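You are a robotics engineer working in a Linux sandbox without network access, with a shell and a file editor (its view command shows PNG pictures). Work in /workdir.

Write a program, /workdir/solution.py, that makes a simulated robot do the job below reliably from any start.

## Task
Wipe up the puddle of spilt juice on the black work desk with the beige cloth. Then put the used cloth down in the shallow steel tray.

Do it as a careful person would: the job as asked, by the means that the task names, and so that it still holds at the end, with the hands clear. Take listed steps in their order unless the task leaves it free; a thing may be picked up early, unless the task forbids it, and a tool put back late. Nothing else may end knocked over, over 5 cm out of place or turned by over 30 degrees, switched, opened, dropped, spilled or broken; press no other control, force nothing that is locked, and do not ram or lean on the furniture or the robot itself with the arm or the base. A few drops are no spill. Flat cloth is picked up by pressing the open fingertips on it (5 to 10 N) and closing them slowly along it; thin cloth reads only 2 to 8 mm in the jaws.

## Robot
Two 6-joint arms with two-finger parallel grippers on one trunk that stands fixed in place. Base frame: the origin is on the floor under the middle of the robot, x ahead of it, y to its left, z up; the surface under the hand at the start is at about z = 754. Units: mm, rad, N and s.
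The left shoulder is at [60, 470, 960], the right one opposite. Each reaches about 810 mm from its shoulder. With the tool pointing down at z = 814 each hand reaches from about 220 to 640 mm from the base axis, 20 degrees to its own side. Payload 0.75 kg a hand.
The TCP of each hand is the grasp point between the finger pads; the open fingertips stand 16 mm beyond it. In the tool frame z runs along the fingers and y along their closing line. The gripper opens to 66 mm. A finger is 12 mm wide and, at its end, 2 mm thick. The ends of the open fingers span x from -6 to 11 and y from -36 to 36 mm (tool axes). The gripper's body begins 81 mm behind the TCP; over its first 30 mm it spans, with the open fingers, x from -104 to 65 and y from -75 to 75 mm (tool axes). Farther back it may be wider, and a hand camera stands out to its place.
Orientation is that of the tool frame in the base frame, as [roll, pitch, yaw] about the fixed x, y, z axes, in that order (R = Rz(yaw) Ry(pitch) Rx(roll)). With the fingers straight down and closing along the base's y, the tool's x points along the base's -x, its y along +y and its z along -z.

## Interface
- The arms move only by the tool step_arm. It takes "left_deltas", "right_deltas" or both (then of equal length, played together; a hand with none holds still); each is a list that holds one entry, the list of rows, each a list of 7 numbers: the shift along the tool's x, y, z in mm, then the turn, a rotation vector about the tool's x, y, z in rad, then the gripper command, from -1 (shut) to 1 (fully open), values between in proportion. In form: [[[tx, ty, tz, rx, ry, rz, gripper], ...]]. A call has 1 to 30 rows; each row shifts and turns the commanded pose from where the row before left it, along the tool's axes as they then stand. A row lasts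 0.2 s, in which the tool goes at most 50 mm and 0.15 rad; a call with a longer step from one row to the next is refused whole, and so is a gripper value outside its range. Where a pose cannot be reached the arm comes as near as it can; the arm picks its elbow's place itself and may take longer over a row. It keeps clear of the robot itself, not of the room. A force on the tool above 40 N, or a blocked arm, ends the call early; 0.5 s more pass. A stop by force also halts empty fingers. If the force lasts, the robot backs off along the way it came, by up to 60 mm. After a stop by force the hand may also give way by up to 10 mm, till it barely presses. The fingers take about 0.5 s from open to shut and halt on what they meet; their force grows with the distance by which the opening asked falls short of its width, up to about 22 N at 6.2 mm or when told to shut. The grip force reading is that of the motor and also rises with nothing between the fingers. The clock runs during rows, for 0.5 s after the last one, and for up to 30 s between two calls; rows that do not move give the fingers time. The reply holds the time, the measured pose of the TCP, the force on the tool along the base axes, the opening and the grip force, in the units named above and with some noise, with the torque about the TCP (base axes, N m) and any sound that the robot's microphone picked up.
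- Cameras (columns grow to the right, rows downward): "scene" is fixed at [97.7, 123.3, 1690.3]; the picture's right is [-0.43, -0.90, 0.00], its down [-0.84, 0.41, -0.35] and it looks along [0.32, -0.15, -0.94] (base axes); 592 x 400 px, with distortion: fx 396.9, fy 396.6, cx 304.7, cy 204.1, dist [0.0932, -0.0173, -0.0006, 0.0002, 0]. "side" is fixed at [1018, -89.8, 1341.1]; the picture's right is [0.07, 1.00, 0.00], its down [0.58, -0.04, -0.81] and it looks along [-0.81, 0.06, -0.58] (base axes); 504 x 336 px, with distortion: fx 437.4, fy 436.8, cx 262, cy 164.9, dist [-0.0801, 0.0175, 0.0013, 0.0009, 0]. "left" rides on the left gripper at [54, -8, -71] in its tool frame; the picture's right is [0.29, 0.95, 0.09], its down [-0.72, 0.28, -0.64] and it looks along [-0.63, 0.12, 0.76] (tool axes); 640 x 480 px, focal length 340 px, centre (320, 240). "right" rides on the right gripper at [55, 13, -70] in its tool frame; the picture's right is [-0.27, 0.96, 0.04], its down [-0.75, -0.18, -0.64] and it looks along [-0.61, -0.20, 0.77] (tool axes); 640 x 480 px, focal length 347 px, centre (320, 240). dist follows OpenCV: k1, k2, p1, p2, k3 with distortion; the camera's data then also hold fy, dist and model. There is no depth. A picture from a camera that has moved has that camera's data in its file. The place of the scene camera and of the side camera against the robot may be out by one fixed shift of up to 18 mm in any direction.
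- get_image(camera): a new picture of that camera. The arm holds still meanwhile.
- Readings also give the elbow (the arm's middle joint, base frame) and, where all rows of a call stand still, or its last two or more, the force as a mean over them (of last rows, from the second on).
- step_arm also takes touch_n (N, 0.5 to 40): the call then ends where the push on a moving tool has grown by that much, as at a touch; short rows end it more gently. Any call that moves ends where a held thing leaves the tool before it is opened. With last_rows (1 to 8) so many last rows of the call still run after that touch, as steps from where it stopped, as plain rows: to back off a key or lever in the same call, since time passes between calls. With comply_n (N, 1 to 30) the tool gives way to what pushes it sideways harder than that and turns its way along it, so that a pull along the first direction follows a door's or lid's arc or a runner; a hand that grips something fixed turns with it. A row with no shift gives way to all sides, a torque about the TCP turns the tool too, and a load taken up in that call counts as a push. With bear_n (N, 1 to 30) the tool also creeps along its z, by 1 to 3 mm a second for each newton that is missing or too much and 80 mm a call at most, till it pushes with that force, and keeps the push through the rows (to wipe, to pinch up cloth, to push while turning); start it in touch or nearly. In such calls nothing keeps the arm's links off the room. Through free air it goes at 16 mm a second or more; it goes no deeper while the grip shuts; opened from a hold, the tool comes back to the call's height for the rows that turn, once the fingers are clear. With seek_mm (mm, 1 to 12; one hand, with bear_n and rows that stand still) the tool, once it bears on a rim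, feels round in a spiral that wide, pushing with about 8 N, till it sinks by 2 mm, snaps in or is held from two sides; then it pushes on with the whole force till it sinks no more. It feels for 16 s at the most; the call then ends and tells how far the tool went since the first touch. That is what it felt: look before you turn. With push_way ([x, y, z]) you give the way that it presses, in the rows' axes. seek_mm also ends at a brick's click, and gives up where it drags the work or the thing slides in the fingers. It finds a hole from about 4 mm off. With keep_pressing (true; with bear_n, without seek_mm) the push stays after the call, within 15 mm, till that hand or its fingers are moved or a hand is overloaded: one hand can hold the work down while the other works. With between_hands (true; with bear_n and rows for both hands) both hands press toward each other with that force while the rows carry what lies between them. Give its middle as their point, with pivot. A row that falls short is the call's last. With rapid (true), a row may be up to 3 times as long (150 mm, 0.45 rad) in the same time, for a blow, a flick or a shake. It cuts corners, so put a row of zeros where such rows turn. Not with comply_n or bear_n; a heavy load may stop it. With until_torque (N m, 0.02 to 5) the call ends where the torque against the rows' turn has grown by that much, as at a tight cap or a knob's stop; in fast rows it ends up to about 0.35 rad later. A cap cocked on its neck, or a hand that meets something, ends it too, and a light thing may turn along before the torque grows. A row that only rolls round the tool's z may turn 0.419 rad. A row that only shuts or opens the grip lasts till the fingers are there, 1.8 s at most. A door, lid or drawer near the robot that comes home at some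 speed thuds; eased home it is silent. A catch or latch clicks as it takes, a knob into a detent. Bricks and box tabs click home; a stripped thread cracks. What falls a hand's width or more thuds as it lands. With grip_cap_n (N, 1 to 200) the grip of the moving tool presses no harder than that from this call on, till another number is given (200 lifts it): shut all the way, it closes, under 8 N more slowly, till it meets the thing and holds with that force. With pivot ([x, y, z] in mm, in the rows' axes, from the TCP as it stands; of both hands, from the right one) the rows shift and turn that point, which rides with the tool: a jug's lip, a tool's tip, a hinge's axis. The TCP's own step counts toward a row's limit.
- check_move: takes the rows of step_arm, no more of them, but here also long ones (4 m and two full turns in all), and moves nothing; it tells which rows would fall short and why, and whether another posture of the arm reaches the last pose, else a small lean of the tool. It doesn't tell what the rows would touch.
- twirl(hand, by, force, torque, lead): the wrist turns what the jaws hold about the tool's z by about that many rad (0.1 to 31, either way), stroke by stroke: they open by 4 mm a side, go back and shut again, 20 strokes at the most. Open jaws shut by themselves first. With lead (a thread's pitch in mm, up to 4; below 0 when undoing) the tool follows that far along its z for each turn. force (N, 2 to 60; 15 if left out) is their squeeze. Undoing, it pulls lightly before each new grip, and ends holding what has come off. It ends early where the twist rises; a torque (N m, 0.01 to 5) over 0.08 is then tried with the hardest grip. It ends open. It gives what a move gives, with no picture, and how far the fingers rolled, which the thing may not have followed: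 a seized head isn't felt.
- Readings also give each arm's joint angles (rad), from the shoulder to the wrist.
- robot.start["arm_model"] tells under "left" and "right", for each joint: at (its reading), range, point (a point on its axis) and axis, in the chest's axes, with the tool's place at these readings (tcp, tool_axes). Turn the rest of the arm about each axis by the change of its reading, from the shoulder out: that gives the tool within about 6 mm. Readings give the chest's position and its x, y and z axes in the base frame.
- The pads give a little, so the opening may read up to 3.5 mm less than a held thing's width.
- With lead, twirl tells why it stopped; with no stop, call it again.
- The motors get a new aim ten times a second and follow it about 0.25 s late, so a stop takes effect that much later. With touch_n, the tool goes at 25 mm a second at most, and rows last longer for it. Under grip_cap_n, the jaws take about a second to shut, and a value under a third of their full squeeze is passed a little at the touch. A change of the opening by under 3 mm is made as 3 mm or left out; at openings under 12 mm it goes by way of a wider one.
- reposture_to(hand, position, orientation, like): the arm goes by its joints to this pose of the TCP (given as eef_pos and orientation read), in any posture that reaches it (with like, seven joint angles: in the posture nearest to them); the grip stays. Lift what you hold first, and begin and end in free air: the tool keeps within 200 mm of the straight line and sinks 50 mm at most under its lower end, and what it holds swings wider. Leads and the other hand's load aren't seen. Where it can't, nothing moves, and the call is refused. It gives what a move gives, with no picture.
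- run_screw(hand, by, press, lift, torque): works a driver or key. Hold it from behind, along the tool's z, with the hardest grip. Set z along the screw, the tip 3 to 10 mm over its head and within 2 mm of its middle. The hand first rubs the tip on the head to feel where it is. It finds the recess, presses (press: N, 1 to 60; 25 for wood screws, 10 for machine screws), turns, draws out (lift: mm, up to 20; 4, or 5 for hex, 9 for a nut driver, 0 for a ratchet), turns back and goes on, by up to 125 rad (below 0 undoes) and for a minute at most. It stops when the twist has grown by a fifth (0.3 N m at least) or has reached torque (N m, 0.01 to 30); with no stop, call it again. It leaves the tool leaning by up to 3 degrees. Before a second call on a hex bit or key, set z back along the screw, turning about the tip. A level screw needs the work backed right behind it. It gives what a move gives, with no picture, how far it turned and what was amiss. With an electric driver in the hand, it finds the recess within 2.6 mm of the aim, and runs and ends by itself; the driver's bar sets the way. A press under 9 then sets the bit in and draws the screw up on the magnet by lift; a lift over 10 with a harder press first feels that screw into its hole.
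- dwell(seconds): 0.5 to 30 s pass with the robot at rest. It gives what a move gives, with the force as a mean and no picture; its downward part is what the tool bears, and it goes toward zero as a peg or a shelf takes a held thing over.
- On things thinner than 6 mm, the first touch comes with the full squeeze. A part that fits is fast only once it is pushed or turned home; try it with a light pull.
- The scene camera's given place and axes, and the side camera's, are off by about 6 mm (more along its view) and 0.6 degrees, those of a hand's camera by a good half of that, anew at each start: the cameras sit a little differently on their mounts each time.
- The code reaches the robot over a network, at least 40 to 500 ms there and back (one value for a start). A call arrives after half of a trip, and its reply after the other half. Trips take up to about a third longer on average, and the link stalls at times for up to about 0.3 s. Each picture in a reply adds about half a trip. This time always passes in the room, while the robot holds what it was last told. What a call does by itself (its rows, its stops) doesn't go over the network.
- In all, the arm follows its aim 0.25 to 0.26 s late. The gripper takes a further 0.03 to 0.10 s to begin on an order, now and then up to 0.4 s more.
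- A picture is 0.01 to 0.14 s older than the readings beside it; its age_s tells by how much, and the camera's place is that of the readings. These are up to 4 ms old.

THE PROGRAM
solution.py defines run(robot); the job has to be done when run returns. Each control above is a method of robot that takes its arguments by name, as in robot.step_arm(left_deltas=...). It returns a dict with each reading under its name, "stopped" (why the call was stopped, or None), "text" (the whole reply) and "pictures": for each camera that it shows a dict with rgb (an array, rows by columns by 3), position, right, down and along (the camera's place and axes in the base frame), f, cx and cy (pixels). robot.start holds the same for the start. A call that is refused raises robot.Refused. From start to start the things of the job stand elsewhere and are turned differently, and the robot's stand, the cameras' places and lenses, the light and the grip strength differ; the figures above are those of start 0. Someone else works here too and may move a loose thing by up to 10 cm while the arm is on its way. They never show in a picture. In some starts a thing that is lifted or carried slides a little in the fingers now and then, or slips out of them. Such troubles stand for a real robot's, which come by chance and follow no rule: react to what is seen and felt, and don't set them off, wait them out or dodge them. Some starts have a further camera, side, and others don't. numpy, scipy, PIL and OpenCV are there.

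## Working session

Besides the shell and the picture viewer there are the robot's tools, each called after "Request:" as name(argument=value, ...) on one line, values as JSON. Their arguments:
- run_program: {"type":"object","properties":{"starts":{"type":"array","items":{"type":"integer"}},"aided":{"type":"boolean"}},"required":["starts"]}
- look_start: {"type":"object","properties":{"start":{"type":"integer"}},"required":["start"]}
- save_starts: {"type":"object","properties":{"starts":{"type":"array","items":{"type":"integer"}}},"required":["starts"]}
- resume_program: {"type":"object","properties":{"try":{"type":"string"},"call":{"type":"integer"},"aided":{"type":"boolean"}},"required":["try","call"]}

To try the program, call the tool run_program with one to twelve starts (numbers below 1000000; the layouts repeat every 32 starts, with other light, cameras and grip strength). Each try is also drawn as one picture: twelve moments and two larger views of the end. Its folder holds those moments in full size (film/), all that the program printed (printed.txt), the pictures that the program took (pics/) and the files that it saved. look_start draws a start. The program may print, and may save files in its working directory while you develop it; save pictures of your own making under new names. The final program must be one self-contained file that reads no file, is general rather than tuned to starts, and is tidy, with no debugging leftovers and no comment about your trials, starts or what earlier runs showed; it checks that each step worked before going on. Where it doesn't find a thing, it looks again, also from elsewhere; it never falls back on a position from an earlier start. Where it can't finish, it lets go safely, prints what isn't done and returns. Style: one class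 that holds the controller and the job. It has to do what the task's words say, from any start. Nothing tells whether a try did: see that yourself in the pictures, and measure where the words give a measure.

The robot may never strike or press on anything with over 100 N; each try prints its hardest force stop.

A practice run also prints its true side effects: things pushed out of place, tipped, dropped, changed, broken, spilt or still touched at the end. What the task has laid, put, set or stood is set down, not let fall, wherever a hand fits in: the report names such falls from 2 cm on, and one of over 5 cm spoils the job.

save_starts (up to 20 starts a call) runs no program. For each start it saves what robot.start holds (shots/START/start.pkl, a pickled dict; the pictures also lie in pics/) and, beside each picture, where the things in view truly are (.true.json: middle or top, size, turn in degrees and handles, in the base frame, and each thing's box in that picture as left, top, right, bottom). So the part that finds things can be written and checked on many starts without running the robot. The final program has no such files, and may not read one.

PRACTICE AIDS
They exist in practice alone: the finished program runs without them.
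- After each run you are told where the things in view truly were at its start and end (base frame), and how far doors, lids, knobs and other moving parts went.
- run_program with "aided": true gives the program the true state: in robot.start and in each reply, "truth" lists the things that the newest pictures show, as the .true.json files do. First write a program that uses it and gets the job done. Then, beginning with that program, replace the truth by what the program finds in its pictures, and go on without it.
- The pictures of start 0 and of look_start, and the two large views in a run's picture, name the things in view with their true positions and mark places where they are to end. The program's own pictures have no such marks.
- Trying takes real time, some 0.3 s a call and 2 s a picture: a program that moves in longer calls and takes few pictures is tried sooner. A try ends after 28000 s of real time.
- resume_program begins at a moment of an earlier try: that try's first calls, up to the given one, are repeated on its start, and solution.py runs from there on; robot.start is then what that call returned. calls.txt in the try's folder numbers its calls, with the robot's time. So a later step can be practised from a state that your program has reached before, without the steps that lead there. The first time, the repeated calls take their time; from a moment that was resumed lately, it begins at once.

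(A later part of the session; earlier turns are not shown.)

```bash
cd /workdir && cat build.sh && cat src/a_head.py && cat src/c_job.py
```

```text
#!/bin/bash
# build.sh dev|quiet|final
cd /workdir
cat src/a_head.py src/b_vision.py src/c_job.py > solution.py
if [ "$1" != final ]; then
  python3 - "$1" >> solution.py <<'PY'
import re,sys
names=re.findall(r"    def (\w+)\(self",open('/workdir/src/c_job.py').read())
skip={'__init__','rows','send','move','aloft','rise','work_jaws','park','look','offset','for_hand','viewpoints','crowding','hand_for','picker','do_job','run','give_up','tray_pose','goal','measured','width','plane'}
print("\n_SNAP =",sys.argv[1]=='dev')
print("_WRAP =",[n for n in names if n not in skip])
PY
  cat src/z_dev.py >> solution.py
  [ -n "$2" ] && cat "$2" >> solution.py
fi
python3 -c "import ast;ast.parse(open('/workdir/solution.py').read())" && wc -l solution.py
"""Wipe up the spilt juice with the cloth, then put the cloth down in the steel tray.

Lengths are in mm and angles in rad.  Things are located on a map made with the scene
camera; close looks with the hand cameras tie that map to each arm's own readings.
A pose is (x, y, z, yaw, bank, lean).  With bank and lean at zero the fingers point straight
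down and close across the direction yaw, so that pinched cloth forms a ridge along it; lean
swings the fingertips forward along that direction, and bank swings them to its left.
"""
import itertools

import cv2
import numpy as np
from scipy import ndimage
from scipy.optimize import least_squares
from scipy.spatial.transform import Rotation

# The robot.
SHOULDER = {"left": np.array([60.0, 470.0, 960.0]), "right": np.array([60.0, -470.0, 960.0])}
OTHER = {"left": "right", "right": "left"}
LINK = 303.0                    # upper arm and forearm, each
HAND_LENGTH = 200.0             # wrist to TCP
TIP = 16.0                      # TCP to fingertips
EASY_REACH = 660.0              # shoulder to TCP, level, with the hand leaning a little
PLATE = np.array([[-260.0, -605.0, 785.0], [178.0, 605.0, 835.0]])  # the board the arms stand on
HAND_HULL = np.array([[65, 25, -66], [65, -25, -66], [-104, 25, -81], [-104, -25, -81],
                      [35, 75, -81], [35, -75, -81], [-35, 75, -81], [-35, -75, -81],
                      [0, 105, -115], [0, -105, -115], [0, 30, -40], [0, -30, -40]], float)
FINGERS_DOWN = Rotation.from_rotvec([0.0, np.pi, 0.0])
UP = np.array([0.0, 0.0, 1.0])
OPEN, AJAR, SHUT = 1.0, 0.2, -1.0
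FAST, STEADY, SLOW = 45.0, 30.0, 15.0   # mm a row

# The things.
DESK_GUESS = 750.0              # only the plane of the map; the hands see and feel the true height
TRAY_HALF = np.array([79.0, 49.0])
TRAY_RIM = 17.0
CLOTH_THICKNESS = 8.0
CLOTH_HALF = np.array([100.0, 70.0])    # of the held cloth, spread on the desk

# The job.
CARRY_HEIGHT = 145.0
RELEASE_HEIGHT = 55.0
STROKE = 50.0                   # to either side of the puddle's middle


# ---------------------------------------------------------------- the robot at work

class SpillWiper:
    """Drives both arms, and does the job with them."""

    def __init__(self, robot):
        self.robot = robot
        self.readings = robot.start
        self.fixed_cameras = ["scene"] + ["side"] * ("side" in robot.start["pictures"])
        self.aim = {hand: read_pose(robot.start, hand) for hand in SHOULDER}
        self.jaws = {hand: OPEN for hand in SHOULDER}
        self.holder = None          # the hand that holds the cloth
        self.grip_lean = 0.0        # the lean at which it was pinched
        self.grip_shift = 0.0       # how far its middle lies ahead of the fingers
        self.desk = DESK_GUESS
        self.ties = []              # (hand, place on the map, the hand's reading of it less that place)
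        self.puddle = self.stain = self.cloth = self.tray = self.bare = None
        self.wiped = self.in_tray = False

    # ---- moving

    def rows(self, hand, poses):
        """The rows that take the hand's aim through these poses."""
        chain = np.vstack([self.aim[hand], poses])
        turns = tool_turn(chain)
        back = turns[:-1].inv()
        self.aim[hand] = chain[-1]
        return np.column_stack([back.apply(np.diff(chain[:, :3], axis=0)), (back * turns[1:]).as_rotvec(),
                                np.full(len(poses), self.jaws[hand])])

    def send(self, rows):
        """Play each hand's rows; False if they were cut short or the cloth has left the fingers."""
        for first in range(0, max(map(len, rows.values())), 30):
            self.readings = self.robot.step_arm(
                **{hand + "_deltas": [own[first:first + 30].tolist()] for hand, own in rows.items()})
            lost = self.holder is not None and self.readings[self.holder + "_grip_width"] < 1.2
            if lost:
                print("The cloth has slipped out of the fingers.")
                self.holder = None
            if self.readings["stopped"] or lost:
                self.aim.update({hand: read_pose(self.readings, hand) for hand in rows})
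                return False
        return True

    def move(self, hand, *poses, pace=SLOW):
        """Go through the poses; False if the cloth was lost on the way."""
        holder = self.holder
        ways = [path(hand, start, end, pace) for start, end in zip((self.aim[hand], *poses), poses)]
        way = np.vstack(ways)
        for _ in range(2):
            if self.send({hand: self.rows(hand, way)}):
                return True
            if self.holder != holder:
                return False
            ahead = min(np.linalg.norm(way[:, :3] - self.aim[hand][:3], axis=1).argmin() + 1, len(way) - 1)
            way = np.vstack([path(hand, self.aim[hand], way[ahead], SLOW), way[ahead + 1:]])
        raise RuntimeError(f"the {hand} arm was stopped: {self.readings['stopped']}")

    def aloft(self, pose):
        return shifted(pose, up=max(self.desk + CARRY_HEIGHT - pose[2], 0))

    def rise(self, hand):
        pose = self.aloft(self.aim[hand])
        return pose[2] < self.aim[hand][2] + 25 or self.move(hand, pose, pace=SLOW + 5)

    def travel(self, hand, pose):
        """Bring the hand over the pose, high enough to clear all that lies on the desk."""
        return self.rise(hand) and self.move(hand, self.aloft(pose), pace=STEADY if hand == self.holder else FAST)

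    def lower(self, hand, pose):
        """Come down to the pose; the last stretch makes up for what the soft joints fall short by."""
        if not (self.travel(hand, pose) and self.move(hand, shifted(pose, up=25), pace=SLOW + 5)):
            return False
        lag = read_pose(self.readings, hand) - self.aim[hand]
        return self.move(hand, pose - np.append(lag[:3], wrap(lag[3:])), pace=10.0)

    def press(self, hand, force):
        """Go on down in small steps till the desk pushes back with about that force."""
        step = np.clip(5.0 * (distance_from(hand, self.aim[hand]) / 500) ** 2, 2.5, 6.0)
        friction = self.readings[hand + "_wrist_force"][2]
        free_lag = self.readings[hand + "_eef_pos"][2] - self.aim[hand][2]
        while self.readings[hand + "_eef_pos"][2] > self.desk - 15:
            if not self.move(hand, shifted(self.aim[hand], up=-step)):
                return False
            give = self.readings[hand + "_eef_pos"][2] - self.aim[hand][2] - free_lag
            if give > 4 * step or (give > step / 2 and self.readings[hand + "_wrist_force"][2] - friction > force):
                return True
        raise RuntimeError(f"the {hand} hand felt no desk under it")

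    def work_jaws(self, hand, opening, steps):
        rows = np.zeros((steps + 1, 7))
        rows[:, 6] = np.append(np.linspace(self.jaws[hand], opening, steps + 1)[1:], opening)
        self.jaws[hand] = opening
        self.send({hand: rows})

    def park(self, swing=0.0):
        """Draw the empty hands in, high up by their shoulders; swing turns the arms toward each other."""
        ways = {}
        for hand, shoulder in SHOULDER.items():
            pose = from_polar(hand, [220.0, -np.sign(shoulder[1]) * swing, 1020.0, 0.0, 0.0, 0.0])
            if hand != self.holder and np.linalg.norm(pose[:3] - self.aim[hand][:3]) > 30:
                self.rise(hand)
                ways[hand] = path(hand, self.aim[hand], pose, FAST)
        if ways:
            length = max(map(len, ways.values()))
            self.send({hand: self.rows(hand, np.pad(way, ((0, length - len(way)), (0, 0)), "edge"))
                       for hand, way in ways.items()})

    def choose(self, hand, poses, cost, purpose):
        cost = cost + strain(hand, poses, self.desk)
        if not np.isfinite(cost).any():
            raise RuntimeError(f"the {hand} hand has no pose to {purpose}")
        return poses[cost.argmin()]

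    # ---- seeing

    def look(self, camera):
        return make_view(camera, self.robot.get_image(camera=camera)["pictures"][camera], self.readings, self.holder)

    def offset(self, hand, place):
        """What to add to a place on the map to get the hand's reading of it."""
        total, weights = np.zeros(2), 1 / 12.0 ** 2
        for owner, where, offset in self.ties:
            weight = 1 / (3.0 ** 2 + (0.015 * np.linalg.norm(place - where)) ** 2 + 6.0 ** 2 * (owner != hand))
            total, weights = total + weight * offset, weights + weight
        return total / weights

    def for_hand(self, hand, place):
        return place + self.offset(hand, place)

    def viewpoints(self):
        """Offers one camera after another for a search, and moves the arms between them."""
        for swing in (0.0, 1.7):
            self.park(swing)
            yield from self.fixed_cameras
        for swing in (1.3, 0.6, -0.1, -0.8):
            self.park(swing)
            yield from (hand for hand in SHOULDER if hand != self.holder)

    def locate(self, name, find):
        """Search for a thing with find(view, z) till it is seen, and give it as it lies on the map."""
        for camera in self.viewpoints():
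            on_hand = camera in SHOULDER
            thing = find(self.look(camera), self.desk if on_hand else DESK_GUESS)
            if thing is not None:
                if on_hand:
                    thing["centre"] = thing["centre"] - self.offset(camera, thing["centre"])
                self.park()
                return thing
        raise RuntimeError(f"the {name} is nowhere to be seen")

    def crowding(self, hand, poses, half):
        """For each pose, the share of the rectangle around it that isn't free desk."""
        local = np.array(list(itertools.product(np.linspace(-1, 1, 9), repeat=2))) * half
        places = (poses[:, :2] - self.offset(hand, self.puddle["centre"]))[:, None] \
            + local[:, :1] * heading(poses[:, 3:4]) + local[:, 1:] * heading(poses[:, 3:4] + np.pi / 2)
        return (~self.bare(places) | (tray_distance(self.tray, places) < 15)).mean(axis=1)

    def stand_aside(self, places):
        """Hold the cloth over free desk where the arm hides the fewest of these places from the scene camera."""
        hand, eye = self.holder, np.array(self.robot.start["pictures"]["scene"]["position"])
        now = to_polar(hand, self.aloft(self.aim[hand]))
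        poses = from_polar(hand, [[distance, now[1] + swing, *now[2:]] for distance in range(260, 620, 40)
                                  for swing in np.arange(-1.4, 1.5, 0.14)])
        hidden = [hidden_share(eye, at_height(places, DESK_GUESS), *arm_spheres(hand, pose, True)) for pose in poses]
        others = arm_spheres(OTHER[hand], self.aim[OTHER[hand]])[0]
        gap = np.linalg.norm(poses[:, None, :2] - others[:, :2], axis=-1).min(axis=1)
        cost = 20 * np.array(hidden) + 2 * self.crowding(hand, poses, CLOTH_HALF) \
            + np.linalg.norm(poses[:, :2] - self.aim[hand][:2], axis=1) / 300 \
            + np.where((gap < 260) | (plate_distance(poses[:, :3] - 70 * UP) < 90), np.inf, 0)
        return self.travel(hand, self.choose(hand, poses, cost, "stand aside"))

    def hand_for(self, place, preferred):
        near = distance_from(preferred, place) < max(EASY_REACH, distance_from(OTHER[preferred], place))
        return preferred if near else OTHER[preferred]

    def tie(self, hand, thing, seen):
        """Keep how the hand's camera places a thing against the map, unless the thing has been moved."""
        if seen is not None and np.linalg.norm(seen["centre"] - self.for_hand(hand, thing["centre"])) < 40:
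            self.ties.append((hand, thing["centre"], seen["centre"] - thing["centre"]))

    def survey(self):
        """Make the map, then check the tray and the puddle from close by with the hands that will work there."""
        self.tray = self.locate("tray", find_tray)
        self.puddle = self.stain = self.locate("puddle", find_puddle)
        self.cloth = self.locate("cloth", lambda view, z: find_cloth(view, z, tray=self.tray))
        self.bare = bare_desk(self.look("scene"), DESK_GUESS, self.puddle)
        wiper = self.hand_for(self.puddle["centre"], self.picker())
        placer = self.hand_for(self.tray["centre"], wiper)

        self.lower(placer, shifted(self.tray_pose(placer), along=-20, up=20))
        rim = fit_tray(self.look(placer), self.desk, self.tray["centre"], self.tray["yaw"])
        self.tie(placer, self.tray, rim)
        if rim is not None:
            self.desk = np.clip(rim["z"] - TRAY_RIM, DESK_GUESS - 12, DESK_GUESS + 15)
        if placer != wiper:
            self.park()

        poses = poses_at(self.for_hand(wiper, self.puddle["centre"]), self.desk + 65, np.arange(-3.1, 3.1, 0.2),
                         leans=np.arange(0.0, 0.8, 0.05))
        self.lower(wiper, self.choose(wiper, shifted(poses, along=-30), (poses[:, 5] / 0.3) ** 2, "see the puddle"))
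        self.tie(wiper, self.puddle, find_puddle(self.look(wiper), self.desk, self.puddle["centre"]))

    # ---- the steps of the job

    def picker(self):
        """The hand to take the cloth: the one that needs it next, if that one gets to it."""
        goal = (self.tray if self.wiped else self.puddle)["centre"]
        return self.hand_for(self.cloth["centre"], min(SHOULDER, key=lambda hand: distance_from(hand, goal)))

    def pick_up(self):
        """Pinch the cloth in its middle, so that it hangs as a narrow ridge."""
        if self.cloth is None:
            self.cloth = self.locate("cloth", lambda view, z: find_cloth(view, z, tray=self.tray))
        hand = self.picker()
        cloth, self.cloth = self.cloth, None
        middle = self.for_hand(hand, cloth["centre"])
        poses = poses_at(middle, self.desk + 22, cloth["yaw"] + np.radians(np.arange(0, 360, 5)),
                         leans=np.arange(0.0, 0.8, 0.05))
        poses = np.vstack([shifted(poses, along=-back) for back in (0, 10, 20, 30, 45)])
        askew = poses[:, 3] - cloth["yaw"]
        cost = (wrap(askew, np.pi / 2) / 0.25) ** 2 + 1.5 * np.sin(askew) ** 2 + (poses[:, 5] / 0.35) ** 2 \
            + (np.linalg.norm(poses[:, :2] - middle, axis=1) / 14) ** 2
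        pose = self.choose(hand, poses, cost, "pinch the cloth")
        self.jaws[hand] = OPEN
        self.lower(hand, shifted(pose, up=30))
        self.look(hand)
        self.press(hand, 7.0)
        self.work_jaws(hand, SHUT, 8)
        if self.readings[hand + "_grip_width"] > 1.2:
            self.holder, self.grip_lean, self.grip_shift = hand, pose[5], (middle - pose[:2]) @ heading(pose[3])
        self.rise(hand)

    def wipe(self):
        """Rub the cloth to and fro over the juice, then look whether any is left."""
        hand, middle = self.holder, self.for_hand(self.holder, self.stain["centre"])
        poses = poses_at(middle, self.desk + 22, np.arange(-3.1, 3.1, 0.1), leans=np.arange(0.0, 0.8, 0.05))
        poses = np.vstack([shifted(poses, along=along) for along in np.arange(-60, 61, 15)])
        cost = (np.linalg.norm(poses[:, :2] - middle, axis=1) / 20) ** 2 + (poses[:, 5] / 0.35) ** 2 \
            + 15 * self.crowding(hand, poses, CLOTH_HALF + [0, STROKE]) \
            + sum(strain(hand, shifted(poses, along, across), self.desk) / 4
                  for along in (-15, 15) for across in (-STROKE, STROKE))
        pose = self.choose(hand, poses, cost, "wipe")
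        if not (self.lower(hand, shifted(pose, across=-STROKE, up=20)) and self.press(hand, 5.0)):
            return
        centre = shifted(self.aim[hand], across=STROKE)
        ends = [shifted(centre, lane, STROKE * (-1) ** count) for count, lane in enumerate((0, 15, 15, 0, -15, -15, 0))]
        if self.move(hand, *ends, centre) and self.stand_aside(
                np.vstack([circle(self.puddle["centre"], self.puddle["radius"] + 40), tray_outline(self.tray, 20)])):
            self.stain = self.locate("wiped place", lambda view, z: find_stain(view, z, self.puddle, self.bare))
            self.wiped = self.stain["radius"] == 0

    def let_go(self, pose):
        """Set the cloth down at the pose, open the fingers a little and draw them out of it."""
        hand = self.holder
        if not self.lower(hand, pose):
            return False
        self.holder = None
        self.work_jaws(hand, AJAR, 5)
        self.rise(hand)
        return True

    def lay_down(self, taker=None):
        """Lay the cloth on free desk; if there is a taker, where that hand can pinch it."""
        hand = self.holder
        spots = make_grid(self.puddle["centre"] - 350, self.puddle["centre"] + 350, 25.0).reshape(-1, 2)
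        spots = spots[self.bare(spots) & (distance_from(hand, spots) < 720)
                      & (distance_from(taker or hand, spots) < EASY_REACH - 25)]
        if len(spots) == 0:
            raise RuntimeError("there is no free place on the desk for the cloth")
        poses = np.vstack([poses_at(self.for_hand(hand, spot), self.desk + 34,
                                    bearing(spot - SHOULDER[taker or hand][:2]) + np.array([0, np.pi]),
                                    leans=np.arange(0.0, 0.8, 0.15)) for spot in spots])
        cost = 30 * self.crowding(hand, poses, CLOTH_HALF + 15) + (poses[:, 5] / 0.35) ** 2 \
            + (np.maximum(distance_from(taker or hand, poses) - 500, 0) / 60) ** 2 \
            + np.linalg.norm(poses[:, :2] - self.puddle["centre"], axis=1) / 400
        self.let_go(self.choose(hand, poses, cost, "lay the cloth down"))

    def tray_pose(self, hand):
        """The pose in which the cloth's ridge lies along the middle of the tray."""
        poses = poses_at(self.for_hand(hand, self.tray["centre"]), self.desk + RELEASE_HEIGHT,
                         self.tray["yaw"] + np.add.outer([0, np.pi], np.arange(-0.4, 0.41, 0.05)).ravel(),
                         np.arange(-0.8, 0.81, 0.08), np.arange(0.0, 0.9, 0.06))
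        poses = shifted(poses, along=-self.grip_shift)
        cost = (wrap(poses[:, 3] - self.tray["yaw"], np.pi) / 0.1) ** 2 + (poses[:, 4] / 0.35) ** 2 \
            + (poses[:, 5] / 0.35) ** 2
        return self.choose(hand, poses, cost, "reach the tray")

    def put_in_tray(self):
        """Set the cloth down in the tray, draw the hand away and look whether it lies there."""
        hand = self.holder
        if not self.stand_aside(tray_outline(self.tray, 20)):
            return
        self.tray = self.locate("tray", lambda view, z: find_tray(view, z, self.tray["centre"]))
        if self.hand_for(self.tray["centre"], hand) == hand and self.let_go(self.tray_pose(hand)):
            self.park()
            self.look("scene")
            self.in_tray = True

    def do_job(self):
        self.survey()
        for _ in range(20):
            goal = (self.tray if self.wiped else self.puddle)["centre"]
            if self.holder is None:
                self.pick_up()
            elif self.hand_for(goal, self.holder) != self.holder:
                self.lay_down(OTHER[self.holder])
            elif not self.wiped:
                self.wipe()
            else:
                self.put_in_tray()
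            if self.in_tray:
                return
        raise RuntimeError("too many steps had to be done over")

    def run(self):
        try:
            self.do_job()
            print("The juice is wiped up and the cloth lies in the tray.")
        except (RuntimeError, self.robot.Refused) as trouble:
            print(f"Not done: {'' if self.wiped else 'wiping up the juice and '}putting the cloth in the tray,"
                  f" because {trouble}.")
            self.give_up()

    def give_up(self):
        """Put the cloth down on the desk and draw the hands away."""
        try:
            if self.holder is not None:
                self.lay_down()
            self.park()
        except (RuntimeError, self.robot.Refused) as trouble:
            print(f"The hands stay where they are, because {trouble}.")


def run(robot):
    SpillWiper(robot).run()
```

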